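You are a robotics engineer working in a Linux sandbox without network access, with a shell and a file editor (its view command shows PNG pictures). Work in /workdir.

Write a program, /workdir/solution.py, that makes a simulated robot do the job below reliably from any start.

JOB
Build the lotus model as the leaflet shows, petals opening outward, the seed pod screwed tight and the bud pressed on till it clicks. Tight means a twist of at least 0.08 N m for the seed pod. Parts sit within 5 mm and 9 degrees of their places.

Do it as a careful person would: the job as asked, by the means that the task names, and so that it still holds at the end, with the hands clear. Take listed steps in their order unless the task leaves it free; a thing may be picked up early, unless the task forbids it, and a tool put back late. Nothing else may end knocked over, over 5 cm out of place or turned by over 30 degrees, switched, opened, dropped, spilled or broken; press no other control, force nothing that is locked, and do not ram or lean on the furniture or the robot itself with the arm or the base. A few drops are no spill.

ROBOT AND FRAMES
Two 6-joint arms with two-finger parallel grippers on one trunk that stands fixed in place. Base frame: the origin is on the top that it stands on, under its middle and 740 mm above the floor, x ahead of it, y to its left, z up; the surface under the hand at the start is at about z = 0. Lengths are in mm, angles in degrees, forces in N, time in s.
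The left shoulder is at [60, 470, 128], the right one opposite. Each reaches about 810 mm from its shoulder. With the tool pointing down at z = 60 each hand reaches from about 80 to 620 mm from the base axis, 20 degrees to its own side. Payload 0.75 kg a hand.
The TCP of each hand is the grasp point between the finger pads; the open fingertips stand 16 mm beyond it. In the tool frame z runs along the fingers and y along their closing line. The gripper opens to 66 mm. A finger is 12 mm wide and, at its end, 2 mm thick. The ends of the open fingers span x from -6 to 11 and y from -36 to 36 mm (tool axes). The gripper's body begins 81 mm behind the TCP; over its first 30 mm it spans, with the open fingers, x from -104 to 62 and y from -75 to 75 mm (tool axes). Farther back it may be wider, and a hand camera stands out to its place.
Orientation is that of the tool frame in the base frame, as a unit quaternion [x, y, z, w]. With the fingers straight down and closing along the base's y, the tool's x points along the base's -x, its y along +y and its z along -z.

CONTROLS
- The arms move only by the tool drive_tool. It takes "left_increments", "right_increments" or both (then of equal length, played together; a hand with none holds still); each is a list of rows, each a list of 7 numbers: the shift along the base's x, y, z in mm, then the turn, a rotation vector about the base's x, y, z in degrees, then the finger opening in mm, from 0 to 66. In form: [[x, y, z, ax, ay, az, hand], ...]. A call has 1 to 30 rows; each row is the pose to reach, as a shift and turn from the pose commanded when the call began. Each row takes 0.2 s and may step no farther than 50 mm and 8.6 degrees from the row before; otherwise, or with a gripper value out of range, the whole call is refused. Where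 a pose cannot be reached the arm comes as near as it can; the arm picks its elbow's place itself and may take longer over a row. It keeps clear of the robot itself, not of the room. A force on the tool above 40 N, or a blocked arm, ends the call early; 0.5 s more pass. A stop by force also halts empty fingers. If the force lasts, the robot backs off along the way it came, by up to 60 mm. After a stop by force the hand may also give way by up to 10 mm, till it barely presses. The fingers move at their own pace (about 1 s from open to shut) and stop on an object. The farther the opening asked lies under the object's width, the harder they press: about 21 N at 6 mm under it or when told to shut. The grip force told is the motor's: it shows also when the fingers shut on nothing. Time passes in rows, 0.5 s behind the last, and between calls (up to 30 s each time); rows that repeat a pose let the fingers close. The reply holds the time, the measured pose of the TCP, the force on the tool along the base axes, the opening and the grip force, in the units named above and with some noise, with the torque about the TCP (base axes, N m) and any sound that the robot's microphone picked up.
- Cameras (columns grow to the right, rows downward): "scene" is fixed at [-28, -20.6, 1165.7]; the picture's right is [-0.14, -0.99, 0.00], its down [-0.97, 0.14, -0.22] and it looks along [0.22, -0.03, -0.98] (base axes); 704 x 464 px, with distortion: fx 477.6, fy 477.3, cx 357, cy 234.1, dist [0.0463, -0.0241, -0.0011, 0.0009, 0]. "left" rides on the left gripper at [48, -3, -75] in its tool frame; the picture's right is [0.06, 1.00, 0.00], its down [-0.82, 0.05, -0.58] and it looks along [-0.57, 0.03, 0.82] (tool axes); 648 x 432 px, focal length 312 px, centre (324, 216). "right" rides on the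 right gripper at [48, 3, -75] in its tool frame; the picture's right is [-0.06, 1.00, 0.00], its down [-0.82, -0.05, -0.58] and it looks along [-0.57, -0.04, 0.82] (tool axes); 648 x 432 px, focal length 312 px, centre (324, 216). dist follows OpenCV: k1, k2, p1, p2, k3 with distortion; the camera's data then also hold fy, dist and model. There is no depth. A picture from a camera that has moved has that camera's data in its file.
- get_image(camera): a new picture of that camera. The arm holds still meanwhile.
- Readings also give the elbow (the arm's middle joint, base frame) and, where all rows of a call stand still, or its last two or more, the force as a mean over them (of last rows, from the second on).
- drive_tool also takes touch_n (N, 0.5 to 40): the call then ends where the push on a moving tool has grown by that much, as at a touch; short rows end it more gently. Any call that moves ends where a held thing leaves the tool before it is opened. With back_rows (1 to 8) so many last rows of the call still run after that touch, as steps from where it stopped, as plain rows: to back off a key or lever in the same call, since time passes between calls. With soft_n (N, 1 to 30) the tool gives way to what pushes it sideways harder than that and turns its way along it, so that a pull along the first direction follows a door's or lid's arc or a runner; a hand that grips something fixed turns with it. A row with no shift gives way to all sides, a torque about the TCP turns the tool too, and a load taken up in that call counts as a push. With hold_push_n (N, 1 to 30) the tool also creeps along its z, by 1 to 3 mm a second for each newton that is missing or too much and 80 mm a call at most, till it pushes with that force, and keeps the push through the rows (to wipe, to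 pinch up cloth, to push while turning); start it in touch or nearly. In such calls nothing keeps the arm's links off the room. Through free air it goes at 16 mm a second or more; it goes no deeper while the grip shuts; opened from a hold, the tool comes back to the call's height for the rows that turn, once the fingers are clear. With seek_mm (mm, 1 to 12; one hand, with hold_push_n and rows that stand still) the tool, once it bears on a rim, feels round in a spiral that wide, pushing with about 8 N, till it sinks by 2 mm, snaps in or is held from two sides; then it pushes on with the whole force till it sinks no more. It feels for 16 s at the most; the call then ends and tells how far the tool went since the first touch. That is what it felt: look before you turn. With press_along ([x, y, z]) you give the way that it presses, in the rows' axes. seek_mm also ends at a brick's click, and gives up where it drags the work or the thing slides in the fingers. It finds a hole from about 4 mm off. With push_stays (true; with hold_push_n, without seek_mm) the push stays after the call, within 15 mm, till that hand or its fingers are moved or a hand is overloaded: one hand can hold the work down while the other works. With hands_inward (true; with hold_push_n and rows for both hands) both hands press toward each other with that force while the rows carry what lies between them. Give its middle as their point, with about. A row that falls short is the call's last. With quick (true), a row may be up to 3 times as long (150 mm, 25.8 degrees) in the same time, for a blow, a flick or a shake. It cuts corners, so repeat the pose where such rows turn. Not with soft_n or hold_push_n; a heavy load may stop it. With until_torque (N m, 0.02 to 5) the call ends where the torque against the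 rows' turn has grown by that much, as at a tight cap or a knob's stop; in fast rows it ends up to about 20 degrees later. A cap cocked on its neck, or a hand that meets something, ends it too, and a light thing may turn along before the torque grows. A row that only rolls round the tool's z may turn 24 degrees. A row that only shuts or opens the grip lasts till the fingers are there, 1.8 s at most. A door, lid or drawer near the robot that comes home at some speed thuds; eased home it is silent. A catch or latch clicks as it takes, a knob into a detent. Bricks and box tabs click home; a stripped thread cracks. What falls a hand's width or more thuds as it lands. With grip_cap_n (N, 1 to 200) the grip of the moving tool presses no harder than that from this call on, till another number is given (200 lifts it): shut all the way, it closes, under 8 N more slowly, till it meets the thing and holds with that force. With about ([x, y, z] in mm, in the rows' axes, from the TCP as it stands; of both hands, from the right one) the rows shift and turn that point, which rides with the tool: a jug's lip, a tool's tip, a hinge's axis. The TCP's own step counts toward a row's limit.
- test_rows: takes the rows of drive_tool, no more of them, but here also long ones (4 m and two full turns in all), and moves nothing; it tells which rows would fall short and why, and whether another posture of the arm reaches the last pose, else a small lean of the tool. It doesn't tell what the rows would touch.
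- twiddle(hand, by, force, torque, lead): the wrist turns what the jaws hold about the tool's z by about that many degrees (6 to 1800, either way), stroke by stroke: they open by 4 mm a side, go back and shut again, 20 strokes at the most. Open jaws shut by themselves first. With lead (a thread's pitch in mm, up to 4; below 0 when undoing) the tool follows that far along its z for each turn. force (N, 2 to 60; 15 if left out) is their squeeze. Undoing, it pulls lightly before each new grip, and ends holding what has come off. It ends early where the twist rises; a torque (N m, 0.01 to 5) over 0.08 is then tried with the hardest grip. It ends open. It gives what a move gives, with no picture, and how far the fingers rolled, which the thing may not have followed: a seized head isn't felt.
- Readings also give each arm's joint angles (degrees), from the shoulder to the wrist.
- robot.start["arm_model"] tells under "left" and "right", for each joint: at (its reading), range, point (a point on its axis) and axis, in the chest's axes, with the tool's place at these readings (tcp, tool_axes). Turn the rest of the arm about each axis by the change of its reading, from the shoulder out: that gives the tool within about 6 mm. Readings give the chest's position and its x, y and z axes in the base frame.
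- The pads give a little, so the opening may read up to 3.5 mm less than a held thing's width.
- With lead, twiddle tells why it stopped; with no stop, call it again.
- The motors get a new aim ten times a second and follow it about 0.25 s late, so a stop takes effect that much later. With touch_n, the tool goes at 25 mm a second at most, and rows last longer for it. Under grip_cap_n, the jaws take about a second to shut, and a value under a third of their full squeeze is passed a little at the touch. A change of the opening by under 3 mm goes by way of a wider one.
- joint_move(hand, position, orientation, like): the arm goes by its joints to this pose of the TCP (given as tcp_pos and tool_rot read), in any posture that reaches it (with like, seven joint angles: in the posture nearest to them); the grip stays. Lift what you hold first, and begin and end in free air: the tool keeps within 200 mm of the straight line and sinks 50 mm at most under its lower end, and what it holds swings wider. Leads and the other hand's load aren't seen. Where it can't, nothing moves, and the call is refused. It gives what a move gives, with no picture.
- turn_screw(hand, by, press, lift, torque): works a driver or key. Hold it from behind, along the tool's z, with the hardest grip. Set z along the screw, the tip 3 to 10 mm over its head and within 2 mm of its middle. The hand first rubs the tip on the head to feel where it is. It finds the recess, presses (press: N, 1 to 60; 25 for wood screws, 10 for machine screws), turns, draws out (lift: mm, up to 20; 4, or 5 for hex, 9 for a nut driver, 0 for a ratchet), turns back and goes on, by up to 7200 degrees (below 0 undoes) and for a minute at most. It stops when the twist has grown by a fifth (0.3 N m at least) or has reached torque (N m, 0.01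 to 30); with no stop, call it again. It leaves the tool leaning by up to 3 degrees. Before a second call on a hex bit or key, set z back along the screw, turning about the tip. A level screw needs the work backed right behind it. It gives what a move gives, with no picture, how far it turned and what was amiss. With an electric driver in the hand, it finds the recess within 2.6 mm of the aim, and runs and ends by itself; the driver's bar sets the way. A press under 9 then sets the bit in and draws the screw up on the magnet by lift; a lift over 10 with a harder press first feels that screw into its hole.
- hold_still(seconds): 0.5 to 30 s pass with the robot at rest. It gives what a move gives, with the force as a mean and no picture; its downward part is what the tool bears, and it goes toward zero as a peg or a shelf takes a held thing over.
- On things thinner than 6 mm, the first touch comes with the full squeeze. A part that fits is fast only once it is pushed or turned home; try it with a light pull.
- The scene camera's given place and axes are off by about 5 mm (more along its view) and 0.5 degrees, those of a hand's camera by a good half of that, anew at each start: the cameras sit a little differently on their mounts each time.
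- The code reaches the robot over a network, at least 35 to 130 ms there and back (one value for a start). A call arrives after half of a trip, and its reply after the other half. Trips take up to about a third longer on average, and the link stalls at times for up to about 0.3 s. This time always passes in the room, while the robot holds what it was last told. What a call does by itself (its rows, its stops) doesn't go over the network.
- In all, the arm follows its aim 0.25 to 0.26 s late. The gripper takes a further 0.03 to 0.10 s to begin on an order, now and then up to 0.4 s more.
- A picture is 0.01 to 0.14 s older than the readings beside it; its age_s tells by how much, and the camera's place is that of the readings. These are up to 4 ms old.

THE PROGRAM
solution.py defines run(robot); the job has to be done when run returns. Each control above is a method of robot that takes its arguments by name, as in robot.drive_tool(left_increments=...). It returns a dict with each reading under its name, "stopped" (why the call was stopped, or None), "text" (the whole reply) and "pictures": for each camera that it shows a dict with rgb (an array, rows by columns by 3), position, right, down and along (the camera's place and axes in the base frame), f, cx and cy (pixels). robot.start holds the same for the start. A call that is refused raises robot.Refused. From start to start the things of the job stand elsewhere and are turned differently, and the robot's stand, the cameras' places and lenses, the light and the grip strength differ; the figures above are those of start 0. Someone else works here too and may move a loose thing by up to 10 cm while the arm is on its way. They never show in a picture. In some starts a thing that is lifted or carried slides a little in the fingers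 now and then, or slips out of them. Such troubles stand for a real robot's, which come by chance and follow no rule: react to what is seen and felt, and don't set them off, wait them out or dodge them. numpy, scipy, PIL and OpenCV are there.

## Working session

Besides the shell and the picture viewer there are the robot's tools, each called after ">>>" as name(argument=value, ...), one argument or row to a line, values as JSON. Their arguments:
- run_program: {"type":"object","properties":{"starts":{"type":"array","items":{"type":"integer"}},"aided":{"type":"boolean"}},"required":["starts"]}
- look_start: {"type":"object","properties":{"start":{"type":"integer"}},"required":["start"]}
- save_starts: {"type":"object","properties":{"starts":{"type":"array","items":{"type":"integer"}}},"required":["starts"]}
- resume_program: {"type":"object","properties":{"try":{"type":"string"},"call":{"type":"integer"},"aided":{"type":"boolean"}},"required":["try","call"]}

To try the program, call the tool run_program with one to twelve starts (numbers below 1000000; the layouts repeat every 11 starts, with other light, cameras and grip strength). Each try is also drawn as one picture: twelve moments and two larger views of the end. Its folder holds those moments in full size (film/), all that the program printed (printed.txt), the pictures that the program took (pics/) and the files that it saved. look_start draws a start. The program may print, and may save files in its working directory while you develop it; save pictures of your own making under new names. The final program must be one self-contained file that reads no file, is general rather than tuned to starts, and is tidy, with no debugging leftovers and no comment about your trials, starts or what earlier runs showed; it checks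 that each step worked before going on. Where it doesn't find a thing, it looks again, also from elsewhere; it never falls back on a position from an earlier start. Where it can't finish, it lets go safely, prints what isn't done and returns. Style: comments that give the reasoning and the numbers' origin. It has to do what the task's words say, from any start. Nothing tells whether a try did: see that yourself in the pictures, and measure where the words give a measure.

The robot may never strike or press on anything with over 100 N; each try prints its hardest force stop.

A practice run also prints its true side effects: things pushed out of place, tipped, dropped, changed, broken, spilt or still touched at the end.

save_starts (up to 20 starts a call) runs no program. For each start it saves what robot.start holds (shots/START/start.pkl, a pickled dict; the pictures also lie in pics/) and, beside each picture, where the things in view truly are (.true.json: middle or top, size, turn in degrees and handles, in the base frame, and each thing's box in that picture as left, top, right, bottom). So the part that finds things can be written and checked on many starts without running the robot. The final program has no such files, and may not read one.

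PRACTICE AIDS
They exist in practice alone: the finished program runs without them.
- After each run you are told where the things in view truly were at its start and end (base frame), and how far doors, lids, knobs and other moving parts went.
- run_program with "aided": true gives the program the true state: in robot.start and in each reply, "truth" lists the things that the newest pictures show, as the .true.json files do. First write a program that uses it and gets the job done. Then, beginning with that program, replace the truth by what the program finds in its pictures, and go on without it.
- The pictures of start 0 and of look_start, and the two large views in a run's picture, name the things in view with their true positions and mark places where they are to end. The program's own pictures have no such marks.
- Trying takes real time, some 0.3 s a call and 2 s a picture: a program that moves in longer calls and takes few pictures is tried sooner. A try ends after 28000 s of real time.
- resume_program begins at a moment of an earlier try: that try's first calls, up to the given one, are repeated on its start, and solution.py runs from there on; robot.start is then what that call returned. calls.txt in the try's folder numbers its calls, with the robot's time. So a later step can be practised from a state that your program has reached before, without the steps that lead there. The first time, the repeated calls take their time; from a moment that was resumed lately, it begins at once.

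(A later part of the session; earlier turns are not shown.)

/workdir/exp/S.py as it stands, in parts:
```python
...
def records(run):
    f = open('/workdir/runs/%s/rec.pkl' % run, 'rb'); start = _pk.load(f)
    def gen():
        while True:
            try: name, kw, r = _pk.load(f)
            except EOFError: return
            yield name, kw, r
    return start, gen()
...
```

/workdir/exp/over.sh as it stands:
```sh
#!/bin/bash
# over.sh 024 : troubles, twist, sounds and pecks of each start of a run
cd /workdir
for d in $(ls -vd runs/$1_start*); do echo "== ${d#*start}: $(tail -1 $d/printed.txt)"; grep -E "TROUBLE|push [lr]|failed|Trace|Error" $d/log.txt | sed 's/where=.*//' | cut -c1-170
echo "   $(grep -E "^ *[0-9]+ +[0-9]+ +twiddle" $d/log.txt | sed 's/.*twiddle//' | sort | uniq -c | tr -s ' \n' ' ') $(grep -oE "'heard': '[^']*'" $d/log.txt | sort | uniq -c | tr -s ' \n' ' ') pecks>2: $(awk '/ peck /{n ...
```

>>> run_program(
  starts=[110,111,112,113,114,115,116,117,118,119,120,121],
)

```text
start 110: the program ran to its end; ended at 1796 s after 1002 calls; force stops 0; side effects: none; picture: runs/024_start110/film.png
truly, at the start (base frame, mm): blue pond base middle [216.0, -109.0, 13.0], turned 16.0 degrees; flower stem middle [363.0, 83.0, 70.0], turned -90.0 degrees; large petal middle [179.0, 48.0, 7.0], turned 43.0 degrees; large petal middle [496.0, 258.0, 3.0], turned -68.0 degrees; large petal middle [315.0, 163.0, 25.0], turned -19.0 degrees; large petal middle [420.0, 359.0, 3.0], turned 1.0 degrees; large petal middle [55.0, 322.0, 3.0], turned 43.0 degrees; large petal middle [149.0, 143.0, 3.0], turned 65.0 degrees; small petal middle [394.0, -452.0, 10.0], turned -171.0 degrees; small petal middle [450.0, -350.0, 3.0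], turned 29.0 degrees; small petal middle [226.0, -535.0, 5.0], turned 142.0 degrees; small petal middle [292.0, -498.0, 19.0], turned -112.0 degrees; small petal middle [282.0, -593.0, 3.0], turned -42.0 degrees; small petal middle [356.0, -573.0, 3.0], turned 142.0 degrees; yellow stamen ring middle [300.0, -332.0, 20.0], turned 25.0 degrees; bud stalk middle [391.0, -395.0, 84.0], turned -90.0 degrees
truly, at the end (base frame, mm): blue pond base middle [216.0, -109.0, 13.0], turned 16.0 degrees; flower stem middle [184.0, -105.0, 64.0], turned 136.0 degrees; large petal middle [200.0, -163.0, 117.0], turned -74.0 degrees; large petal middle [143.0, -148.0, 117.0], turned -134.0 degrees; large petal middle [126.0, -92.0, 117.0], turned 166.0 degrees; large petal middle [226.0, -63.0, 117.0], turned 46.0 degrees; large petal middle [167.0, -48.0, 117.0], turned 106.0 degrees; large petal middle [242.0, -120.0, 117.0], turned -14.0 degrees; small petal middle [160.0, -82.0, 124.0], turned 136.0 degrees; small petal middle [152.0, -114.0, 124.0], turned -164.0 degrees; small petal middle [208.0, -129.0, 124.0], turned -44.0 degrees; small petal middle [192.0, -73.0, 124.0], turned 76.0 degrees; small petal middle [176.0, -138.0, 124.0], turned -104.0 degrees; small petal middle [216.0, -96.0, 124.0], turned 16.0 degrees; yellow stamen ring middle [184.0, -106.0, 112.0], turned -85.0 degrees; bud stalk middle [286.0, -64.0, 78.0], turned -75.0 degrees
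The lotus is built.

start 111: the program ran to its end; ended at 1790 s after 1041 calls; force stops 0; side effects: none; picture: runs/024_start111/film.png
truly, at the start (base frame, mm): blue pond base middle [315.0, 46.0, 13.0], turned -89.0 degrees; flower stem middle [415.0, 285.0, 66.0], turned -96.0 degrees; large petal middle [357.0, 527.0, 7.0], turned -68.0 degrees; large petal middle [369.0, 402.0, 25.0], turned 37.0 degrees; large petal middle [188.0, 388.0, 3.0], turned -119.0 degrees; large petal middle [552.0, 415.0, 3.0], turned -69.0 degrees; large petal middle [123.0, 34.0, 3.0], turned -4.0 degrees; small petal middle [464.0, -369.0, 10.0], turned 138.0 degrees; small petal middle [482.0, -40.0, 3.0], turned -34.0 degrees; small petal middle [326.0, -440.0, 3.0], turned -34.0 degrees; small petal middle [477.0, -198.0, 9.0], turned 154.0 degrees; small petal middle [425.0, -138.0, 32.0], turned 157.0 degrees; small petal middle [395.0, -241.0, 18.0], turned -102.0 degrees; yellow stamen ring middle [165.0, -320.0, 12.0], turned 25.0 degrees; bud stalk middle [441.0, -245.0, 84.0], turned -90.0 degrees; round lotus leaf middle [525.0, -287.0, 33.0], turned -95.0 degrees
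truly, at the end (base frame, mm): blue pond base middle [315.0, 46.0, 13.0], turned -89.0 degrees; flower stem middle [326.0, 76.0, 64.0], turned 91.0 degrees; large petal middle [356.0, 25.0, 117.0], turned -60.0 degrees; large petal middle [296.0, 128.0, 117.0], turned 120.0 degrees; large petal middle [386.0, 77.0, 117.0], turned 1.0 degrees; large petal middle [267.0, 76.0, 117.0], turned -179.0 degrees; large petal middle [355.0, 128.0, 117.0], turned 61.0 degrees; large petal middle [297.0, 24.0, 117.0], turned -119.0 degrees; small petal middle [297.0, 60.0, 124.0], turned -150.0 degrees; small petal middle [356.0, 61.0, 124.0], turned -30.0 degrees; small petal middle [297.0, 92.0, 124.0], turned 151.0 degrees; small petal middle [325.0, 43.0, 124.0], turned -89.0 degrees; small petal middle [326.0, 110.0, 124.0], turned 91.0 degrees; small petal middle [355.0, 93.0, 124.0], turned 30.0 degrees; yellow stamen ring middle [326.0, 76.0, 112.0], turned 122.0 degrees; bud stalk middle [340.0, -32.0, 78.0], turned -81.0 degrees
The lotus is built.

start 112: the program ran to its end; ended at 1956 s after 1068 calls; force stops 0; side effects: none; picture: runs/024_start112/film.png
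truly, at the start (base frame, mm): blue pond base middle [307.0, -27.0, 13.0], turned -90.0 degrees; flower stem middle [183.0, -22.0, 58.0], turned -92.0 degrees; large petal middle [177.0, 359.0, 3.0], turned -17.0 degrees; large petal middle [287.0, 116.0, 11.0], turned -115.0 degrees; large petal middle [124.0, 161.0, 3.0], turned -10.0 degrees; large petal middle [432.0, 385.0, 11.0], turned 118.0 degrees; large petal middle [480.0, 97.0, 3.0], turned 93.0 degrees; large petal middle [164.0, 284.0, 3.0], turned -166.0 degrees; small petal middle [341.0, -516.0, 3.0], turned 82.0 degrees; small petal middle [288.0, -189.0, 11.0], turned -81.0 degrees; small petal middle [206.0, -460.0, 3.0], turned 85.0 degrees; small petal middle [278.0, -494.0, 3.0], turned -4.0 degrees; small petal middle [399.0, -358.0, 11.0], turned 87.0 degrees; small petal middle [492.0, -396.0, 7.0], turned -176.0 degrees; yellow stamen ring middle [98.0, -210.0, 12.0], turned -4.0 degrees; bud stalk middle [441.0, -345.0, 84.0], turned -90.0 degrees
truly, at the end (base frame, mm): blue pond base middle [307.0, -27.0, 13.0], turned -90.0 degrees; flower stem middle [319.0, 3.0, 64.0], turned 149.0 degrees; large petal middle [290.0, 55.0, 117.0], turned 119.0 degrees; large petal middle [349.0, -49.0, 117.0], turned -61.0 degrees; large petal middle [349.0, 54.0, 117.0], turned 59.0 degrees; large petal middle [260.0, 3.0, 117.0], turned 179.0 degrees; large petal middle [289.0, -48.0, 117.0], turned -121.0 degrees; large petal middle [379.0, 2.0, 117.0], turned -1.0 degrees; small petal middle [291.0, 20.0, 124.0], turned 149.0 degrees; small petal middle [348.0, 19.0, 124.0], turned 29.0 degrees; small petal middle [319.0, -30.0, 124.0], turned -91.0 degrees; small petal middle [290.0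, -13.0, 124.0], turned -151.0 degrees; small petal middle [348.0, -14.0, 124.0], turned -31.0 degrees; small petal middle [320.0, 36.0, 124.0], turned 89.0 degrees; yellow stamen ring middle [319.0, 4.0, 112.0], turned -26.0 degrees; bud stalk middle [331.0, -106.0, 78.0], turned -132.0 degrees
Not done: the seed pod is not tight, as the twist does not rise.

start 113: the program ran to its end; ended at 1657 s after 983 calls; force stops 0; side effects: none; picture: runs/024_start113/film.png
truly, at the start (base frame, mm): blue pond base middle [293.0, 44.0, 13.0], turned -87.0 degrees; flower stem middle [461.0, 124.0, 58.0], turned -115.0 degrees; large petal middle [210.0, 390.0, 7.0], turned 26.0 degrees; large petal middle [194.0, 282.0, 3.0], turned -74.0 degrees; large petal middle [366.0, 216.0, 11.0], turned -33.0 degrees; large petal middle [325.0, 556.0, 3.0], turned 107.0 degrees; large petal middle [340.0, 327.0, 18.0], turned 166.0 degrees; large petal middle [456.0, 538.0, 3.0], turned 70.0 degrees; small petal middle [461.0, 12.0, 3.0], turned 143.0 degrees; small petal middle [446.0, -401.0, 3.0], turned -158.0 degrees; small petal middle [249.0, -111.0, 11.0], turned -158.0 degrees; small petal middle [189.0, -247.0, 3.0], turned 78.0 degrees; small petal middle [435.0, -283.0, 11.0], turned -4.0 degrees; small petal middle [493.0, -278.0, 3.0], turned 100.0 degrees; yellow stamen ring middle [472.0, -52.0, 12.0], turned -151.0 degrees; bud stalk middle [441.0, -245.0, 84.0], turned -90.0 degrees
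truly, at the end (base frame, mm): blue pond base middle [293.0, 44.0, 13.0], turned -87.0 degrees; flower stem middle [304.0, 75.0, 64.0], turned 153.0 degrees; large petal middle [272.0, 125.0, 117.0], turned 123.0 degrees; large petal middle [245.0, 72.0, 117.0], turned -177.0 degrees; large petal middle [336.0, 25.0, 117.0], turned -57.0 degrees; large petal middle [331.0, 128.0, 117.0], turned 63.0 degrees; large petal middle [277.0, 22.0, 117.0], turned -117.0 degrees; large petal middle [363.0, 78.0, 117.0], turned 3.0 degrees; small petal middle [305.0, 41.0, 124.0], turned -87.0 degrees; small petal middle [332.0, 93.0, 124.0], turned 33.0 degrees; small petal middle [275.0, 90.0, 124.0], turned 153.0 degrees; small petal middle [303.0, 108.0, 124.0], turned 93.0 degrees; small petal middle [276.0, 56.0, 124.0], turned -147.0 degrees; small petal middle [334.0, 61.0, 124.0], turned -27.0 degrees; yellow stamen ring middle [304.0, 75.0, 112.0], turned -102.0 degrees; bud stalk middle [321.0, -34.0, 78.0], turned -72.0 degrees
The lotus is built.

start 114: the program ran to its end; ended at 2022 s after 1175 calls; force stops 0; side effects: none; picture: runs/024_start114/film.png
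truly, at the start (base frame, mm): blue pond base middle [375.0, 80.0, 13.0], turned 176.0 degrees; flower stem middle [413.0, 233.0, 70.0], turned -90.0 degrees; large petal middle [324.0, 460.0, 11.0], turned 109.0 degrees; large petal middle [166.0, 239.0, 3.0], turned -129.0 degrees; large petal middle [320.0, 222.0, 11.0], turned -56.0 degrees; large petal middle [445.0, 459.0, 11.0], turned 73.0 degrees; large petal middle [165.0, 346.0, 3.0], turned 36.0 degrees; large petal middle [486.0, 308.0, 3.0], turned 65.0 degrees; small petal middle [367.0, -442.0, 3.0], turned 70.0 degrees; small petal middle [226.0, -236.0, 6.0], turned 106.0 degrees; small petal middle [435.0, -202.0, 11.0], turned -38.0 degrees; small petal middle [217.0, -57.0, 3.0], turned 159.0 degrees; small petal middle [220.0, -328.0, 6.0], turned 174.0 degrees; small petal middle [236.0, -131.0, 7.0], turned 58.0 degrees; yellow stamen ring middle [326.0, -201.0, 20.0], turned -126.0 degrees; bud stalk middle [441.0, -245.0, 84.0], turned -90.0 degrees
truly, at the end (base frame, mm): blue pond base middle [375.0, 80.0, 13.0], turned 176.0 degrees; flower stem middle [404.0, 67.0, 64.0], turned 57.0 degrees; large petal middle [407.0, 126.0, 117.0], turned 86.0 degrees; large petal middle [351.0, 40.0, 117.0], turned -153.0 degrees; large petal middle [401.0, 7.0, 117.0], turned -94.0 degrees; large petal middle [354.0, 99.0, 117.0], turned 147.0 degrees; large petal middle [453.0, 34.0, 117.0], turned -33.0 degrees; large petal middle [457.0, 93.0, 117.0], turned 27.0 degrees; small petal middle [386.0, 38.0, 124.0], turned -124.0 degrees; small petal middle [437.0, 65.0, 124.0], turned -4.0 degrees; small petal middle [419.0, 37.0, 124.0], turned -63.0 degrees; small petal middle [389.0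, 96.0, 124.0], turned 117.0 degrees; small petal middle [371.0, 68.0, 124.0], turned 176.0 degrees; small petal middle [422.0, 94.0, 124.0], turned 57.0 degrees; yellow stamen ring middle [404.0, 67.0, 112.0], turned -18.0 degrees; bud stalk middle [295.0, 61.0, 78.0], turned -46.0 degrees
The lotus is built.

start 115: the program ran to its end; ended at 1773 s after 1058 calls; force stops 0; side effects: none; picture: runs/024_start115/film.png
truly, at the start (base frame, mm): blue pond base middle [274.0, 93.0, 13.0], turned 175.0 degrees; flower stem middle [463.0, 104.0, 58.0], turned 78.0 degrees; large petal middle [205.0, 341.0, 3.0], turned -145.0 degrees; large petal middle [200.0, 555.0, 3.0], turned 62.0 degrees; large petal middle [412.0, 233.0, 31.0], turned 151.0 degrees; large petal middle [388.0, 321.0, 21.0], turned 0.0 degrees; large petal middle [490.0, 373.0, 6.0], turned -8.0 degrees; small petal middle [462.0, -409.0, 3.0], turned -53.0 degrees; small petal middle [217.0, -327.0, 3.0], turned 71.0 degrees; small petal middle [337.0, -406.0, 3.0], turned -5.0 degrees; small petal middle [187.0, -174.0, 3.0], turned 175.0 degrees; small petal middle [312.0, -72.0, 10.0], turned -133.0 degrees; small petal middle [488.0, -325.0, 6.0], turned -25.0 degrees; yellow stamen ring middle [523.0, -212.0, 12.0], turned 122.0 degrees; bud stalk middle [441.0, -245.0, 84.0], turned -90.0 degrees; round lotus leaf middle [413.0, -86.0, 41.0], turned -86.0 degrees
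truly, at the end (base frame, mm): blue pond base middle [274.0, 93.0, 13.0], turned 175.0 degrees; flower stem middle [302.0, 79.0, 64.0], turned -124.0 degrees; large petal middle [307.0, 138.0, 117.0], turned 86.0 degrees; large petal middle [356.0, 105.0, 117.0], turned 26.0 degrees; large petal middle [298.0, 19.0, 117.0], turned -94.0 degrees; large petal middle [351.0, 45.0, 117.0], turned -34.0 degrees; large petal middle [249.0, 53.0, 117.0], turned -154.0 degrees; large petal middle [254.0, 113.0, 117.0], turned 146.0 degrees; small petal middle [288.0, 109.0, 124.0], turned 116.0 degrees; small petal middle [317.0, 49.0, 124.0], turned -64.0 degrees; small petal middle [336.0, 76.0, 124.0], turned -4.0 degrees; small petal middle [321.0, 106.0, 124.0], turned 56.0 degrees; small petal middle [284.0, 51.0, 124.0], turned -124.0 degrees; small petal middle [269.0, 81.0, 124.0], turned 176.0 degrees; yellow stamen ring middle [303.0, 79.0, 112.0], turned 70.0 degrees; bud stalk middle [193.0, 76.0, 78.0], turned -21.0 degrees
The lotus is built.

start 116: the program ran to its end; ended at 1730 s after 1021 calls; force stops 0; side effects: none; picture: runs/024_start116/film.png
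truly, at the start (base frame, mm): blue pond base middle [328.0, -40.0, 13.0], turned -90.0 degrees; flower stem middle [495.0, 368.0, 58.0], turned -153.0 degrees; large petal middle [187.0, 118.0, 3.0], turned -100.0 degrees; large petal middle [237.0, 455.0, 3.0], turned 179.0 degrees; large petal middle [433.0, 56.0, 3.0], turned -13.0 degrees; large petal middle [126.0, 299.0, 3.0], turned -23.0 degrees; large petal middle [409.0, 431.0, 6.0], turned 98.0 degrees; large petal middle [425.0, 257.0, 11.0], turned 83.0 degrees; small petal middle [448.0, -164.0, 9.0], turned -128.0 degrees; small petal middle [199.0, -77.0, 3.0], turned 148.0 degrees; small petal middle [341.0, -289.0, 11.0], turned -136.0 degrees; small petal middle [204.0, -334.0, 3.0], turned -78.0 degrees; small petal middle [380.0, -501.0, 7.0], turned 109.0 degrees; yellow stamen ring middle [522.0, -314.0, 12.0], turned -90.0 degrees; bud stalk middle [441.0, -345.0, 84.0], turned -90.0 degrees; round lotus leaf middle [196.0, -204.0, 33.0], turned -170.0 degrees
truly, at the end (base frame, mm): blue pond base middle [328.0, -40.0, 13.0], turned -90.0 degrees; flower stem middle [340.0, -10.0, 64.0], turned 91.0 degrees; large petal middle [311.0, -62.0, 117.0], turned -119.0 degrees; large petal middle [369.0, 42.0, 117.0], turned 61.0 degrees; large petal middle [371.0, -61.0, 117.0], turned -59.0 degrees; large petal middle [310.0, 41.0, 117.0], turned 121.0 degrees; large petal middle [281.0, -11.0, 117.0], turned -179.0 degrees; large petal middle [400.0, -10.0, 117.0], turned 1.0 degrees; small petal middle [341.0, -44.0, 124.0], turned -89.0 degrees; small petal middle [311.0, 6.0, 124.0], turned 151.0 degrees; small petal middle [369.0, -26.0, 124.0], turned -29.0 degrees; small petal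 middle [312.0, -27.0, 124.0], turned -149.0 degrees; small petal middle [369.0, 7.0, 124.0], turned 31.0 degrees; small petal middle [339.0, 23.0, 124.0], turned 91.0 degrees; yellow stamen ring middle [340.0, -10.0, 112.0], turned -172.0 degrees; bud stalk middle [352.0, -119.0, 78.0], turned -126.0 degrees
The lotus is built.

start 117: the program ran to its end; ended at 1782 s after 1007 calls; force stops 0; side effects: none; picture: runs/024_start117/film.png
truly, at the start (base frame, mm): blue pond base middle [393.0, 67.0, 13.0], turned -3.0 degrees; flower stem middle [413.0, 233.0, 70.0], turned -90.0 degrees; large petal middle [530.0, 561.0, 3.0], turned 119.0 degrees; large petal middle [531.0, 377.0, 3.0], turned 134.0 degrees; large petal middle [337.0, 201.0, 10.0], turned -101.0 degrees; large petal middle [333.0, 601.0, 3.0], turned 75.0 degrees; large petal middle [396.0, 349.0, 18.0], turned 19.0 degrees; large petal middle [199.0, 380.0, 3.0], turned -120.0 degrees; small petal middle [313.0, -239.0, 11.0], turned -88.0 degrees; small petal middle [226.0, 48.0, 3.0], turned 122.0 degrees; small petal middle [498.0, -225.0, 6.0], turned -169.0 degrees; small petal middle [333.0, -165.0, 11.0], turned -179.0 degrees; small petal middle [212.0, -369.0, 6.0], turned 29.0 degrees; small petal middle [198.0, -201.0, 3.0], turned -61.0 degrees; yellow stamen ring middle [232.0, -290.0, 16.0], turned 21.0 degrees; bud stalk middle [441.0, -245.0, 84.0], turned -90.0 degrees
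truly, at the end (base frame, mm): blue pond base middle [395.0, 68.0, 13.0], turned -5.0 degrees; flower stem middle [366.0, 83.0, 64.0], turned -64.0 degrees; large petal middle [313.0, 56.0, 117.0], turned -154.0 degrees; large petal middle [370.0, 142.0, 117.0], turned 86.0 degrees; large petal middle [361.0, 23.0, 117.0], turned -94.0 degrees; large petal middle [317.0, 116.0, 117.0], turned 146.0 degrees; large petal middle [415.0, 49.0, 117.0], turned -34.0 degrees; large petal middle [420.0, 109.0, 117.0], turned 26.0 degrees; small petal middle [381.0, 53.0, 124.0], turned -64.0 degrees; small petal middle [352.0, 113.0, 124.0], turned 116.0 degrees; small petal middle [333.0, 85.0, 124.0], turned 176.0 degrees; small petal middle [385.0, 110.0, 124.0], turned 56.0 degrees; small petal middle [399.0, 80.0, 124.0], turned -4.0 degrees; small petal middle [347.0, 55.0, 124.0], turned -124.0 degrees; yellow stamen ring middle [366.0, 83.0, 112.0], turned -77.0 degrees; bud stalk middle [476.0, 86.0, 78.0], turned -123.0 degrees
The lotus is built.

start 118: the program ran to its end; ended at 2075 s after 1204 calls; force stops 0; side effects: none; picture: runs/024_start118/film.png
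truly, at the start (base frame, mm): blue pond base middle [375.0, 59.0, 13.0], turned -19.0 degrees; flower stem middle [454.0, 504.0, 58.0], turned -89.0 degrees; large petal middle [341.0, 593.0, 3.0], turned -58.0 degrees; large petal middle [300.0, 386.0, 41.0], turned 0.0 degrees; large petal middle [330.0, 277.0, 11.0], turned -85.0 degrees; large petal middle [197.0, 283.0, 3.0], turned -127.0 degrees; large petal middle [202.0, 376.0, 3.0], turned -154.0 degrees; large petal middle [459.0, 222.0, 9.0], turned -135.0 degrees; small petal middle [203.0, 68.0, 3.0], turned -23.0 degrees; small petal middle [211.0, -286.0, 3.0], turned -55.0 degrees; small petal middle [402.0, -94.0, 12.0], turned -26.0 degrees; small petal middle [387.0, -396.0, 8.0], turned 72.0 degrees; small petal middle [272.0, -400.0, 3.0], turned -34.0 degrees; small petal middle [393.0, -291.0, 19.0], turned 105.0 degrees; yellow stamen ring middle [593.0, -286.0, 12.0], turned -87.0 degrees; bud stalk middle [441.0, -245.0, 84.0], turned -90.0 degrees
truly, at the end (base frame, mm): blue pond base middle [375.0, 59.0, 13.0], turned -19.0 degrees; flower stem middle [351.0, 80.0, 64.0], turned -79.0 degrees; large petal middle [370.0, 136.0, 117.0], turned 71.0 degrees; large petal middle [292.0, 69.0, 117.0], turned -169.0 degrees; large petal middle [331.0, 24.0, 117.0], turned -109.0 degrees; large petal middle [312.0, 125.0, 117.0], turned 131.0 degrees; large petal middle [409.0, 92.0, 117.0], turned 11.0 degrees; large petal middle [390.0, 35.0, 117.0], turned -49.0 degrees; small petal middle [325.0, 58.0, 124.0], turned -139.0 degrees; small petal middle [376.0, 102.0, 124.0], turned 41.0 degrees; small petal middle [383.0, 70.0, 124.0], turned -19.0 degrees; small petal middle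 [319.0, 91.0, 124.0], turned 161.0 degrees; small petal middle [345.0, 113.0, 124.0], turned 101.0 degrees; small petal middle [356.0, 47.0, 124.0], turned -79.0 degrees; yellow stamen ring middle [351.0, 81.0, 112.0], turned -63.0 degrees; bud stalk middle [458.0, 56.0, 78.0], turned -134.0 degrees
The lotus is built.

start 119: the program ran to its end; ended at 1729 s after 1028 calls; force stops 0; side effects: none; picture: runs/024_start119/film.png
truly, at the start (base frame, mm): blue pond base middle [340.0, -36.0, 13.0], turned -91.0 degrees; flower stem middle [512.0, 284.0, 58.0], turned -164.0 degrees; large petal middle [187.0, 214.0, 3.0], turned 82.0 degrees; large petal middle [298.0, 143.0, 11.0], turned -7.0 degrees; large petal middle [601.0, 328.0, 3.0], turned -84.0 degrees; large petal middle [177.0, 107.0, 3.0], turned 103.0 degrees; large petal middle [418.0, 263.0, 11.0], turned 50.0 degrees; small petal middle [276.0, -237.0, 11.0], turned 144.0 degrees; small petal middle [314.0, -157.0, 21.0], turned 65.0 degrees; small petal middle [425.0, -444.0, 11.0], turned -92.0 degrees; small petal middle [503.0, -346.0, 3.0], turned -5.0 degrees; small petal middle [339.0, -532.0, 3.0], turned 33.0 degrees; small petal middle [222.0, -434.0, 3.0], turned -90.0 degrees; yellow stamen ring middle [567.0, -321.0, 12.0], turned 157.0 degrees; bud stalk middle [441.0, -345.0, 84.0], turned -90.0 degrees; round lotus leaf middle [411.0, -227.0, 45.0], turned -90.0 degrees
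truly, at the end (base frame, mm): blue pond base middle [327.0, -19.0, 13.0], turned -85.0 degrees; flower stem middle [336.0, 12.0, 64.0], turned 35.0 degrees; large petal middle [311.0, -42.0, 117.0], turned -115.0 degrees; large petal middle [370.0, -37.0, 117.0], turned -55.0 degrees; large petal middle [360.0, 66.0, 117.0], turned 65.0 degrees; large petal middle [395.0, 18.0, 117.0], turned 6.0 degrees; large petal middle [277.0, 6.0, 117.0], turned -174.0 degrees; large petal middle [301.0, 60.0, 117.0], turned 125.0 degrees; small petal middle [305.0, 26.0, 124.0], turned 155.0 degrees; small petal middle [366.0, -2.0, 124.0], turned -25.0 degrees; small petal middle [333.0, 45.0, 124.0], turned 96.0 degrees; small petal middle [363.0, 31.0, 124.0], turned 35.0 degrees; small petal middle [339.0, -21.0, 124.0], turned -84.0 degrees; small petal middle [308.0, -7.0, 124.0], turned -144.0 degrees; yellow stamen ring middle [336.0, 13.0, 112.0], turned -132.0 degrees; bud stalk middle [358.0, -95.0, 78.0], turned -132.0 degrees
The lotus is built.

start 120: the program ran to its end; ended at 1805 s after 1050 calls; force stops 0; side effects: none; picture: runs/024_start120/film.png
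truly, at the start (base frame, mm): blue pond base middle [355.0, 0.0, 13.0], turned -87.0 degrees; flower stem middle [368.0, 186.0, 66.0], turned -172.0 degrees; large petal middle [592.0, 357.0, 3.0], turned 114.0 degrees; large petal middle [299.0, 364.0, 12.0], turned -92.0 degrees; large petal middle [221.0, 47.0, 3.0], turned 99.0 degrees; large petal middle [487.0, 518.0, 3.0], turned 159.0 degrees; large petal middle [471.0, 360.0, 9.0], turned 125.0 degrees; large petal middle [263.0, 154.0, 11.0], turned -122.0 degrees; small petal middle [321.0, -280.0, 13.0], turned 112.0 degrees; small petal middle [183.0, -160.0, 3.0], turned 66.0 degrees; small petal middle [446.0, -465.0, 3.0], turned -85.0 degrees; small petal middle [490.0, -56.0, 3.0], turned 143.0 degrees; small petal middle [295.0, -223.0, 11.0], turned -134.0 degrees; small petal middle [212.0, -227.0, 7.0], turned 2.0 degrees; yellow stamen ring middle [188.0, -327.0, 12.0], turned -77.0 degrees; bud stalk middle [441.0, -295.0, 84.0], turned -90.0 degrees
truly, at the end (base frame, mm): blue pond base middle [355.0, 1.0, 13.0], turned -87.0 degrees; flower stem middle [366.0, 31.0, 64.0], turned 94.0 degrees; large petal middle [332.0, 80.0, 117.0], turned 124.0 degrees; large petal middle [425.0, 35.0, 117.0], turned 4.0 degrees; large petal middle [399.0, -18.0, 117.0], turned -56.0 degrees; large petal middle [392.0, 85.0, 117.0], turned 64.0 degrees; large petal middle [306.0, 27.0, 117.0], turned -176.0 degrees; large petal middle [340.0, -22.0, 117.0], turned -116.0 degrees; small petal middle [338.0, 12.0, 124.0], turned -146.0 degrees; small petal middle [336.0, 46.0, 124.0], turned 154.0 degrees; small petal middle [369.0, -2.0, 124.0], turned -86.0 degrees; small petal middle [396.0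, 17.0, 124.0], turned -26.0 degrees; small petal middle [393.0, 50.0, 124.0], turned 34.0 degrees; small petal middle [363.0, 64.0, 124.0], turned 94.0 degrees; yellow stamen ring middle [365.0, 31.0, 112.0], turned -174.0 degrees; bud stalk middle [384.0, -77.0, 78.0], turned -72.0 degrees
The lotus is built.

start 121: the program ran to its end; ended at 1801 s after 1066 calls; force stops 0; side effects: none; picture: runs/024_start121/film.png
truly, at the start (base frame, mm): blue pond base middle [216.0, -109.0, 13.0], turned 16.0 degrees; flower stem middle [363.0, 83.0, 70.0], turned -90.0 degrees; large petal middle [179.0, 48.0, 7.0], turned 43.0 degrees; large petal middle [496.0, 258.0, 3.0], turned -68.0 degrees; large petal middle [315.0, 163.0, 25.0], turned -19.0 degrees; large petal middle [420.0, 359.0, 3.0], turned 1.0 degrees; large petal middle [56.0, 322.0, 3.0], turned 43.0 degrees; large petal middle [150.0, 143.0, 3.0], turned 65.0 degrees; small petal middle [394.0, -452.0, 10.0], turned -171.0 degrees; small petal middle [450.0, -350.0, 3.0], turned 29.0 degrees; small petal middle [226.0, -535.0, 5.0], turned 142.0 degrees; small petal middle [291.0, -498.0, 19.0], turned -112.0 degrees; small petal middle [281.0, -593.0, 3.0], turned -42.0 degrees; small petal middle [356.0, -574.0, 3.0], turned 142.0 degrees; yellow stamen ring middle [300.0, -332.0, 20.0], turned 25.0 degrees; bud stalk middle [391.0, -395.0, 84.0], turned -90.0 degrees
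truly, at the end (base frame, mm): blue pond base middle [216.0, -109.0, 13.0], turned 16.0 degrees; flower stem middle [184.0, -105.0, 64.0], turned 137.0 degrees; large petal middle [200.0, -162.0, 117.0], turned -73.0 degrees; large petal middle [143.0, -149.0, 117.0], turned -133.0 degrees; large petal middle [126.0, -92.0, 117.0], turned 167.0 degrees; large petal middle [225.0, -62.0, 117.0], turned 47.0 degrees; large petal middle [166.0, -49.0, 117.0], turned 107.0 degrees; large petal middle [242.0, -119.0, 117.0], turned -13.0 degrees; small petal middle [160.0, -82.0, 124.0], turned 137.0 degrees; small petal middle [152.0, -116.0, 124.0], turned -163.0 degrees; small petal middle [208.0, -128.0, 124.0], turned -43.0 degrees; small petal middle [191.0, -73.0, 124.0], turned 77.0 degrees; small petal middle [176.0, -138.0, 124.0], turned -103.0 degrees; small petal middle [216.0, -96.0, 124.0], turned 17.0 degrees; yellow stamen ring middle [184.0, -105.0, 112.0], turned -104.0 degrees; bud stalk middle [286.0, -65.0, 78.0], turned -70.0 degrees
The lotus is built.
```

```bash
cd /workdir; exp/over.sh 024; awk '/sits ring/{f=1} f{print} /sits pod/{if(f)exit}' runs/024_start112/log.txt | cut -c1-260; grep "sits pod" runs/024_start112/log.txt
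```

```text
== 110: The lotus is built.
    1 the twist at the wrist rose to the torque asked for   1 'heard': 'snap'  pecks>2:  inspects 3
== 111: The lotus is built.
    1 the twist at the wrist rose to the torque asked for   1 'heard': 'snap'  pecks>2:  inspects 3
== 112: Not done: the seed pod is not tight, as the twist does not rise.
  73   158 TROUBLE the leaf is not where it was 
 315   746   screwing failed the twist does not rise 
 918  1709 TROUBLE the fingers did not get round the small petal 
    3 None 1 the arm has no room for the strokes   1 'heard': 'snap' 1 'heard': 'thud'  pecks>2:  inspects 4
== 113: The lotus is built.
    1 the twist at the wrist rose to the torque asked for   1 'heard': 'snap'  pecks>2:  inspects 1
== 114: The lotus is built.
 142   267 TROUBLE the stamen ring is not where it was 
 173   320 TROUBLE the stamen ring is not where it was 
 212   399 TROUBLE the fingers did not get round the stamen ring 
 692  1232 TROUBLE the fingers did not get round the large petal 
    1 the twist at the wrist rose to the torque asked for   1 'heard': 'snap'  pecks>2: large:3  inspects 4
== 115: The lotus is built.
 944  1586 TROUBLE the small petal has shifted in the hand 
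    1 the twist at the wrist rose to the torque asked for   1 'heard': 'snap'  pecks>2: leaf:3 ring:3 small:4  inspects 3
== 116: The lotus is built.
 730  1276 TROUBLE the small petal has shifted in the hand 
    1 the twist at the wrist rose to the torque asked for   1 'heard': 'snap'  pecks>2:  inspects 3
== 117: The lotus is built.
    1 the twist at the wrist rose to the torque asked for   1 'heard': 'snap'  pecks>2: pod:4  inspects 2
== 118: The lotus is built.
 865  1538 TROUBLE the fingers did not get round the small petal 
 959  1676 TROUBLE the small petal can't be fitted as it is held 
1048  1806 TROUBLE the small petal can't be fitted as it is held 
    1 the twist at the wrist rose to the torque asked for   1 'heard': 'snap'  pecks>2:  inspects 4
== 119: The lotus is built.
 634  1094 TROUBLE the small petal is not where it was 
    1 the twist at the wrist rose to the torque asked for   1 'heard': 'snap'  pecks>2:  inspects 4
== 120: The lotus is built.
    1 the twist at the wrist rose to the torque asked for   1 'heard': 'snap'  pecks>2:  inspects 4
== 121: The lotus is built.
 300   570 TROUBLE a move was cut short (stopped in row 1 (left hand): the held thing left the tool; the commanded pose is now the measured one) 
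 942  1595 TROUBLE no free way for the right arm 
    1 the twist at the wrist rose to the torque asked for   1 'heard': 'snap'  pecks>2:  inspects 5
 194   351   sits ring 0.7 209 [-0.08  0.49  0.15] [-0.06 -0.13  1.35]
 194   351 plan left [324. 452.  18.] round 0 0 0 cost=8.37 brushed=0
 197   360   sight pod [np.float64(0.98)] moved=[ 0.4 -0.  -0.   0.2 -0.1  0.8]
 199   364   at grasp 0.85 [-1.24 -0.12  0.25 -0.05  0.11 -0.1 ]
 201   366   gripped round 0 0 0 opening=30.0 width=31.7
 203   368   sight pod [np.float64(0.88)] moved=[ 0.4  0.9  0.1  0.2  0.5 -0.4]
 203   368 next left fit=0.23 relay=inf grasp=None at=None
 204   373 lookout [ 41.13 -19.86 130.28  55.75  34.97 -73.99] drag=[0. 0. 0.]
 208   378   watch 0.81 0.84 foot=[ 1.75  0.43 34.49] held=[-0.1 -0.3 -0.2 -0.1 -0.8  0.1] base=[ 0.4  0.3  0.1 -0.2] shift=[-0.1  0.2 -0.3]
 208   378   model 0.79 moved=0.45
 208   378   sight pod [np.float64(0.9)] moved=[ 0.7 -0.3 -0.3  0.4  0.5  1.9]
 208   378   watch 0.88 0.81 0.86 foot=[ 0.36 -0.24 34.74] held=[ 0.   0.1  0.  -0.   0.   1. ] base=[ 0.   0.1 -0.   0.1] shift=[ 0.1  1.  -0.7]
 211   382   sight pod [np.float64(0.87)] moved=[ 0.1  0.  -0.1 -0.  -0.1  1.9]
 211   382   watch 0.87 0.82 0.85 foot=[-0.38  0.56 14.64] held=[-0.   0.   0.1 -0.2  0.1  0.6] base=[-0.1  0.  -0.  -0.1] shift=[ 0.3  1.4 -1. ]
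 212   385   peck 0 [0. 0.] felt=[-0.36 -0.24  6.51]
 214   385   sight pod [np.float64(0.85)] moved=[-0.1  0.2  0.3  0.1 -0.1  0.3]
 214   385   watch 0.87 0.81 0.79 foot=[-0.4   0.06  6.21] held=[ 0.   0.  -0.  -0.  -0.   0.2] base=[-0.  -0.1 -0.  -0.1] shift=[ 0.2  1.4 -0.9]
 215   391   stroke 0 149.99 6.21 30.0 157.21
 222   403   watch 0.92 0.85 0.67 foot=[0.16 0.19 6.04] held=[0.3 0.1 0.5 0.2 0.4 0. ] base=[-0.4 -0.1  0.2  0.3] shift=[ 0.5  0.9 -0.7]
 227   418   stroke 1 149.79 6.04 30.8 156.6
 234   430   watch 0.91 0.87 0.69 foot=[0.22 0.09 5.23] held=[ 0.3  0.  -0.1 -0.1  0.4  0. ] base=[ 0.2  0.3 -0.1 -0. ] shift=[ 0.2  0.6 -0.7]
 240   446   stroke 2 149.58 5.23 31.3 155.08
 247   459   watch 0.92 0.87 0.67 foot=[0.35 0.17 4.42] held=[ 0.4  0.1 -0.1 -0.   0.2  0. ] base=[ 0.1 -0.3  0.1 -0.1] shift=[ 0.1  0.8 -0.8]
 253   477   stroke 3 149.89 4.42 31.3 154.53
 260   490   watch 0.91 0.88 0.68 foot=[0.37 0.21 3.54] held=[ 0.5  0.1 -0.2  0.2  0.2 -0. ] base=[-0.2  0.1  0.2  0. ] shift=[ 0.3  0.5 -0.8]
 264   504   stroke 4 149.76 3.54 30.6 153.78
 271   516   watch 0.91 0.85 0.69 foot=[0.33 0.18 2.71] held=[ 0.4  0.1 -0.1  0.   0.2  0. ] base=[-0.1  0.  -0.1 -0.1] shift=[ 0.4  0.6 -0.9]
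 275   532   stroke 5 149.79 2.71 31.2 153.36
 282   545   watch 0.90 0.85 0.69 foot=[0.32 0.2  1.87] held=[ 0.4  0.  -0.1  0.2  0.2  0. ] base=[-0.1 -0.1 -0.2 -0. ] shift=[ 0.4  0.4 -0.5]
 290   562   stroke 6 149.71 1.87 31.3 150.4
 297   574   watch 0.90 0.84 0.65 foot=[0.35 0.17 1.15] held=[ 0.4  0.  -0.   0.1  0.2  0. ] base=[ 0.2 -0.1  0.1  0.1] shift=[ 0.3  0.5 -0.7]
 305   593    reply drive_tool stopped in row 16 (left hand): the torque grew by the amount asked; the commanded pose is now the measured one {'stopped in row 16 (left hand)': 'the torque grew by the amount asked; the commanded pose is now the measured one'}
 305   593   stroke 7 110.28 1.15 31.0 150.62
 307   593   watch 0.86 0.84 0.67 foot=[-0.17  0.5   0.68] held=[0.1 0.5 0.2 0.1 0.3 0. ] base=[-0.3 -1.  -0.3  0.1] shift=[ 0.5  1.1 -0.7]
 308   660    reply twiddle None {'fingers rolled': 9.0, 'strokes': 3}
 308   660   twiddle None
 310   688    reply twiddle the arm has no room for the strokes {'fingers rolled': 3.0, 'strokes': 3}
 310   688   twiddle the arm has no room for the strokes
 312   729    reply twiddle None {'fingers rolled': 60.0, 'strokes': 4}
 312   729   twiddle None
 314   745    reply twiddle None {'fingers rolled': 60.0, 'strokes': 1}
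 314   745   twiddle None
 315   746   screwing failed the twist does not rise where=screw_home:2320 < run:2345
 320   750   watch 0.90 0.81 0.60 foot=[ 0.23 -0.01  0.3 ] held=[ 0.2  0.3  0.3 -1.3  0.1  0.8] base=[ 0.2  1.2 -0.1 -0.9] shift=[ 0.4  0.9 -0.9]
 320   750   sits pod 0.9 113 [ 0.23 -0.01  0.3 ] [-1.29 -0.25  0.76]
 320   750   sits pod 0.9 113 [ 0.23 -0.01  0.3 ] [-1.29 -0.25  0.76]
1067  1938   sits pod 0.74 176 [-0.45  0.36  0.34] [0.15 0.53 2.01]
```

```bash
cd /workdir/exp; cat > tw.py <<'EOF'
import sys,glob
from S import *
def show(run, ctx=1):
    start,g=records(run); prev=None
    for n,(name,kw,r) in enumerate(g,1):
        if name=='twiddle':
            h=kw['hand']
            if prev: print('  before', n-1, prev[h+'_tcp_pos'], prev[h+'_joint angles'], 'open',prev[h+'_opening'], 'F',prev[h+'_gripper_force'], prev[h+'_contact_force'], prev[h+'_wrist_torque'], 't',prev['time'])
            print('  after ', n, r[h+'_tcp_pos'], r[h+'_joint angles'], 'open',r[h+'_opening'], r[h+'_contact_force'], r[h+'_wrist_torque'], 't',r['time'], r['stopped'], {k:v for k,v in r.items() if not k.startswith(('left','right','chest','time','stopped','pictures'))})
        if 'left_tcp_pos' in r: prev=r
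        if n>480: break
for run in sys.argv[1:]:
    print(run); show(run)
EOF
python3 tw.py 024_start112 024_start110 024_start111 023_start101 024_start119 024_start120| cut -c1-330
```

```text
024_start112
  before 307 [318.1, 3.3, 146.3] [60.8, 37.0, 0.0, 50.3, 0.6, 91.1, -110.3] open 31.0 F 5.8 [2.0, -2.1, 1.3] [0.15, -0.01, 0.02] t 592.6
  after  308 [315.6, 2.9, 139.9] [61.1, 37.4, 0.0, 50.9, 0.5, 90.8, -175.4] open 65.7 [-2.5, 4.5, -3.3] [-0.15, -0.12, 0.0] t 660.0 None {'fingers rolled': 9.0, 'strokes': 3}
  before 309 [315.4, 2.7, 140.4] [61.1, 37.3, 0.0, 50.8, 0.5, 90.9, -175.4] open 44.0 F 0.1 [-2.8, 5.6, -3.9] [-0.17, -0.15, 0.0] t 661.2
  after  310 [313.1, 1.9, 131.8] [61.8, 37.2, 0.0, 52.7, -0.5, 89.1, -175.3] open 35.1 [-3.6, 9.8, 1.0] [-0.24, -0.04, 0.01] t 688.5 the arm has no room for the strokes {'fingers rolled': 3.0, 'strokes': 3}
  before 311 [312.2, 1.3, 132.0] [61.9, 37.2, 0.0, 52.7, -0.4, 89.1, -175.3] open 44.0 F 0.1 [-0.5, 3.8, -0.5] [0.0, -0.04, 0.01] t 689.7
  after  312 [313.2, 2.2, 133.8] [61.8, 37.1, 0.0, 52.5, -0.5, 89.4, -144.1] open 54.1 [3.1, -5.4, 2.5] [0.15, 0.14, 0.03] t 728.7 None {'fingers rolled': 60.0, 'strokes': 4}
  before 313 [313.1, 2.4, 132.9] [61.8, 37.1, 0.0, 52.7, -0.5, 89.2, -144.1] open 44.0 F 0.1 [5.1, -9.4, 3.7] [0.14, 0.14, 0.01] t 729.9
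  after  314 [314.6, 3.4, 133.9] [61.6, 37.0, 0.0, 52.6, -0.5, 89.4, -149.3] open 53.3 [-1.9, 4.0, -1.0] [0.01, -0.07, -0.01] t 744.7 None {'fingers rolled': 60.0, 'strokes': 1}
024_start110
  before 276 [178.1, -109.0, 150.9] [69.6, 5.7, 0.0, 97.9, 4.4, 76.7, -110.4] open 31.2 F 8.5 [0.2, 1.0, -0.2] [0.04, 0.08, -0.02] t 545.7
  after  277 [177.5, -109.0, 150.9] [69.8, 5.7, 0.0, 97.9, 4.3, 76.7, -95.3] open 65.8 [-0.4, -1.4, -0.7] [0.1, 0.02, -0.06] t 564.8 the twist at the wrist rose to the torque asked for {'fingers rolled': 12.0, 'strokes': 2}
024_start111
  before 318 [328.8, 83.1, 151.0] [54.6, 24.3, 0.0, 70.8, 1.4, 86.5, -116.8] open 30.9 F 6.6 [4.4, -5.4, 2.0] [0.27, 0.16, -0.07] t 584.1
  after  319 [328.1, 83.8, 151.1] [54.6, 24.3, 0.0, 70.7, 1.4, 86.8, -126.5] open 47.7 [-2.9, 3.7, -1.3] [-0.22, -0.05, -0.03] t 605.3 the twist at the wrist rose to the torque asked for {'fingers rolled': 11.0, 'strokes': 2}
023_start101
  before 283 [319.0, 3.5, 147.5] [61.2, 37.5, 0.0, 49.2, -0.7, 92.1, -114.4] open 31.1 F 6.2 [-1.0, 3.3, -3.0] [-0.14, 0.01, -0.01] t 541.5
  after  284 [319.5, 3.4, 147.0] [61.2, 37.5, 0.0, 49.3, -0.8, 92.0, -125.1] open 47.6 [-0.9, 2.2, -1.6] [-0.08, -0.03, -0.02] t 554.5 the twist at the wrist rose to the torque asked for {'fingers rolled': 5.0, 'strokes': 2}
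024_start119
  before 322 [335.3, 11.7, 145.9] [59.7, 38.0, 0.0, 48.7, -1.8, 92.3, 99.1] open 31.0 F 8.8 [-5.8, 10.6, -0.1] [-0.29, -0.09, -0.01] t 597.2
  after  323 [334.8, 12.0, 147.3] [59.7, 38.1, 0.0, 48.2, -1.7, 92.9, 58.3] open 47.8 [-5.4, 9.2, -2.9] [-0.19, -0.06, -0.01] t 610.9 the twist at the wrist rose to the torque asked for {'fingers rolled': 12.0, 'strokes': 2}
024_start120
  before 273 [364.2, 25.9, 148.3] [56.8, 38.1, 0.0, 48.0, -3.4, 91.9, -94.4] open 30.8 F 6.8 [-2.5, 4.4, -2.2] [-0.09, -0.17, -0.03] t 520.3
  after  274 [364.3, 25.8, 147.4] [56.8, 38.1, 0.0, 48.2, -3.3, 91.7, -103.2] open 46.7 [0.7, 0.0, 1.4] [0.05, -0.02, 0.03] t 532.7 the twist at the wrist rose to the torque asked for {'fingers rolled': 0.0, 'strokes': 2}
```

```bash
cd /workdir; awk '$1>=270 && $1<=345' runs/024_start121/log.txt | cut -c1-230; grep -n "thud" -B3 -A8 runs/024_start112/log.txt | cut -c1-200; ls -v runs/024_start112/dv | awk -F_ '$1>=297 && $1<=320'; sed -n 300,322p runs/024_start112/calls.txt | cut -c1-200
```

```text
 274   518   watch 0.88 0.79 0.65 foot=[-0.17  0.4   0.6 ] held=[-0.5  0.1 -0.3  0.1 -0.3  0. ] base=[0.3 0.2 0.1 0.1] shift=[-0.   0.2 -0.7]
 278   526    reply drive_tool stopped in row 8 (right hand): the torque grew by the amount asked; the commanded pose is now the measured one {'stopped in row 8 (right hand)': 'the torque grew by the amount asked; the commanded po
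 278   526   stroke 8 -104.79 0.6 31.4 147.65
 280   526   watch 0.82 0.79 0.68 foot=[0.09 0.47 0.24] held=[-0.3  0.4  0.2 -0.1 -0.1  0. ] base=[-0.1 -0.4  0.1 -0.2] shift=[ 0.1  0.5 -0.8]
 281   538    reply twiddle the twist at the wrist rose to the torque asked for {'fingers rolled': 13.0, 'strokes': 2}
 281   538   twiddle the twist at the wrist rose to the torque asked for
 287   544   watch 0.85 0.79 0.78 foot=[0.16 0.13 0.33] held=[-0.1  0.4  0.3 -0.7 -0.4  1. ] base=[-0.2 -0.2  0.3  0.2] shift=[ 0.2  0.2 -1.2]
 287   544   sits pod 0.85 105 [0.16 0.13 0.33] [-0.74  0.19  0.98]
 287   544 plan left [179.  46.   6.] rim 0.40 -1 1 0 0 cost=8.05 brushed=0
 292   558   sight large [np.float64(0.88)] moved=[ 0.5  0.2  0.5 -1.1 -1.   0.8]
 294   562   at grasp 0.43 [ 0.6  -0.1   0.12  0.05 -0.3  -0.08]
 296   564   gripped rim 0.40 -1 1 0 0 opening=2.7 width=3
 298   566   sight large [np.float64(0.77)] moved=[-0.6 -1.7  1.   2.2  1.1 -0.5]
 298   566 next left fit=inf relay=6.15 grasp=flat 1 0 at=[220. 100. 150.]
 300   570    reply drive_tool stopped in row 1 (left hand): the held thing left the tool; the commanded pose is now the measured one {'stopped in row 1 (left hand)': 'the held thing left the tool; the commanded pose is now the me
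 300   570 TROUBLE a move was cut short (stopped in row 1 (left hand): the held thing left the tool; the commanded pose is now the measured one) where=drive:427 < travel:1520 < hand_over:2061 < mount:2559 < build:2601
 314   592   tray right tray 0.65 210 [-0.  -0.9 -0.  -0.  -0.  -0. ]
 314   592   tray left tray 0.74 766 [ 0.1 -0.1  0.1  0.1 -0.   0. ]
 314   592 found; missing []
 314   592 plan left [281.  90.  10.] across 0.55 0 1 -15 1 8 cost=14.35 brushed=0
 317   599   sight large [np.float64(0.86)] moved=[ 0.1  0.3 -0.2  0.2 -0.1  0. ]
 319   603   at grasp 0.64 [ 0.15  0.86 -0.03  0.34 -0.1  -0.17]
 321   605   gripped across 0.55 0 1 -15 1 8 opening=49.3 width=50.2
 323   607   sight large [np.float64(0.9)] moved=[-0.3 -0.7 -0.4 -0.2 -1.5 -0.3]
 323   607 next left fit=inf relay=6.01 grasp=flat 1 0 at=[220. 100. 150.]
 326   612   sight large [np.float64(0.85)] moved=[ 0.4  0.5  0.4  0.4 -1.3 -0.1]
 328   616   sight large [np.float64(0.86)] moved=[ 0.6  0.6 -0.2 -0.5  0.7  0.3]
 333   622   at grasp 0.68 [ 0.67 -0.84 -0.69 -0.22  0.81  1.07]
 335   624   gripped flat 1 0 opening=4.3 width=3
 339   628   sight large [np.float64(0.77)] moved=[-0.1 -1.5  0.1  0.2  0.3  0.9]
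 339   628 next right fit=0.0 relay=inf grasp=None at=None
 341   636 lookout [-64.04  32.83  57.81 -33.57  68.22  63.21] drag=[0. 0. 0.]
 345   642   watch 0.76 0.37 foot=[ 3.44 -4.1  36.28] held=[ 0.2  0.2  0.4 -0.5 -0.   0.5] base=[-0.3 -0.6 -0.9 -0.3] shift=[ 0.  -0.   0.5]
 345   642   model 0.7 moved=1.8
 345   642   sight large [np.float64(0.8)] moved=[ 0.6  0.5 -1.2  0.3 -0.2  0.2]
 345   642   watch 0.80 0.78 0.42 foot=[ 3.38 -4.21 36.46] held=[-0.4 -0.   0.8  0.   0.2  0. ] base=[ 0.3 -0.2  0.5  0.1] shift=[-0.3 -0.1  0. ]
3-  71   125 found; missing []
4-  71   125 stock leaflet [619, -36, 135] 0.30 left tray [355, 248, 16] 0.71 right tray [358, -322, 15] 0.68 base [311, -24, 14] 0.63 stem [186, -20, 59] 0.84 leaf [441, -250, 43] 0.77 stalk [446, -3
5-  71   125 plan right [ 441. -250.   43.] round 0 0 0 cost=8.0 brushed=0
6:  72   158    reply drive_tool None {'heard': 'thud'}
7-  73   158   sight leaf [np.float64(0.11)] moved=[ 0.3 -0.1  1.2 -1.3 -2.7 -1.1]
8-  73   158 TROUBLE the leaf is not where it was where=pick:2043 < take_up:2538 < mount:2550 < build:2601
9-  87   180   tray left tray 0.71 128 [-0.9  3.   0.1  0.   0.  -0.1]
10-  87   180   tray right tray 0.6 761 [-0.2  0.   0.1 -0.1  0.   0. ]
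11-  87   180 found; missing []
12-  87   180 plan right [ 425. -291.   40.] round 1 -150 0 cost=15.68 brushed=0
13-  90   189   sight leaf [np.float64(0.9)] moved=[ 0.3 -0.2  0.  -0.  -0.1 -0.6]
14-  92   193   at grasp 0.57 [-0.76  0.29 -0.12  0.23  0.08 -0.11]
0297_watch_pod_l.jpg
0297_watch_pod_r.jpg
0307_watch_pod_l.jpg
0307_watch_pod_r.jpg
0320_watch_pod_l.jpg
0320_watch_pod_r.jpg
300 577.7 s drive_tool
301 578.7 s drive_tool
302 579.5 s drive_tool
303 581.5 s drive_tool
304 588.7 s drive_tool
305 592.6 s drive_tool
306 592.7 s get_image
307 592.8 s get_image
308 660.0 s twiddle
309 661.2 s drive_tool
310 688.5 s twiddle
311 689.7 s drive_tool
312 728.7 s twiddle
313 729.9 s drive_tool
314 744.7 s twiddle
315 745.9 s drive_tool
316 746.7 s drive_tool
317 747.7 s drive_tool
318 750.1 s drive_tool
319 750.2 s get_image
320 750.3 s get_image
321 755.5 s drive_tool
322 758.4 s drive_tool
```

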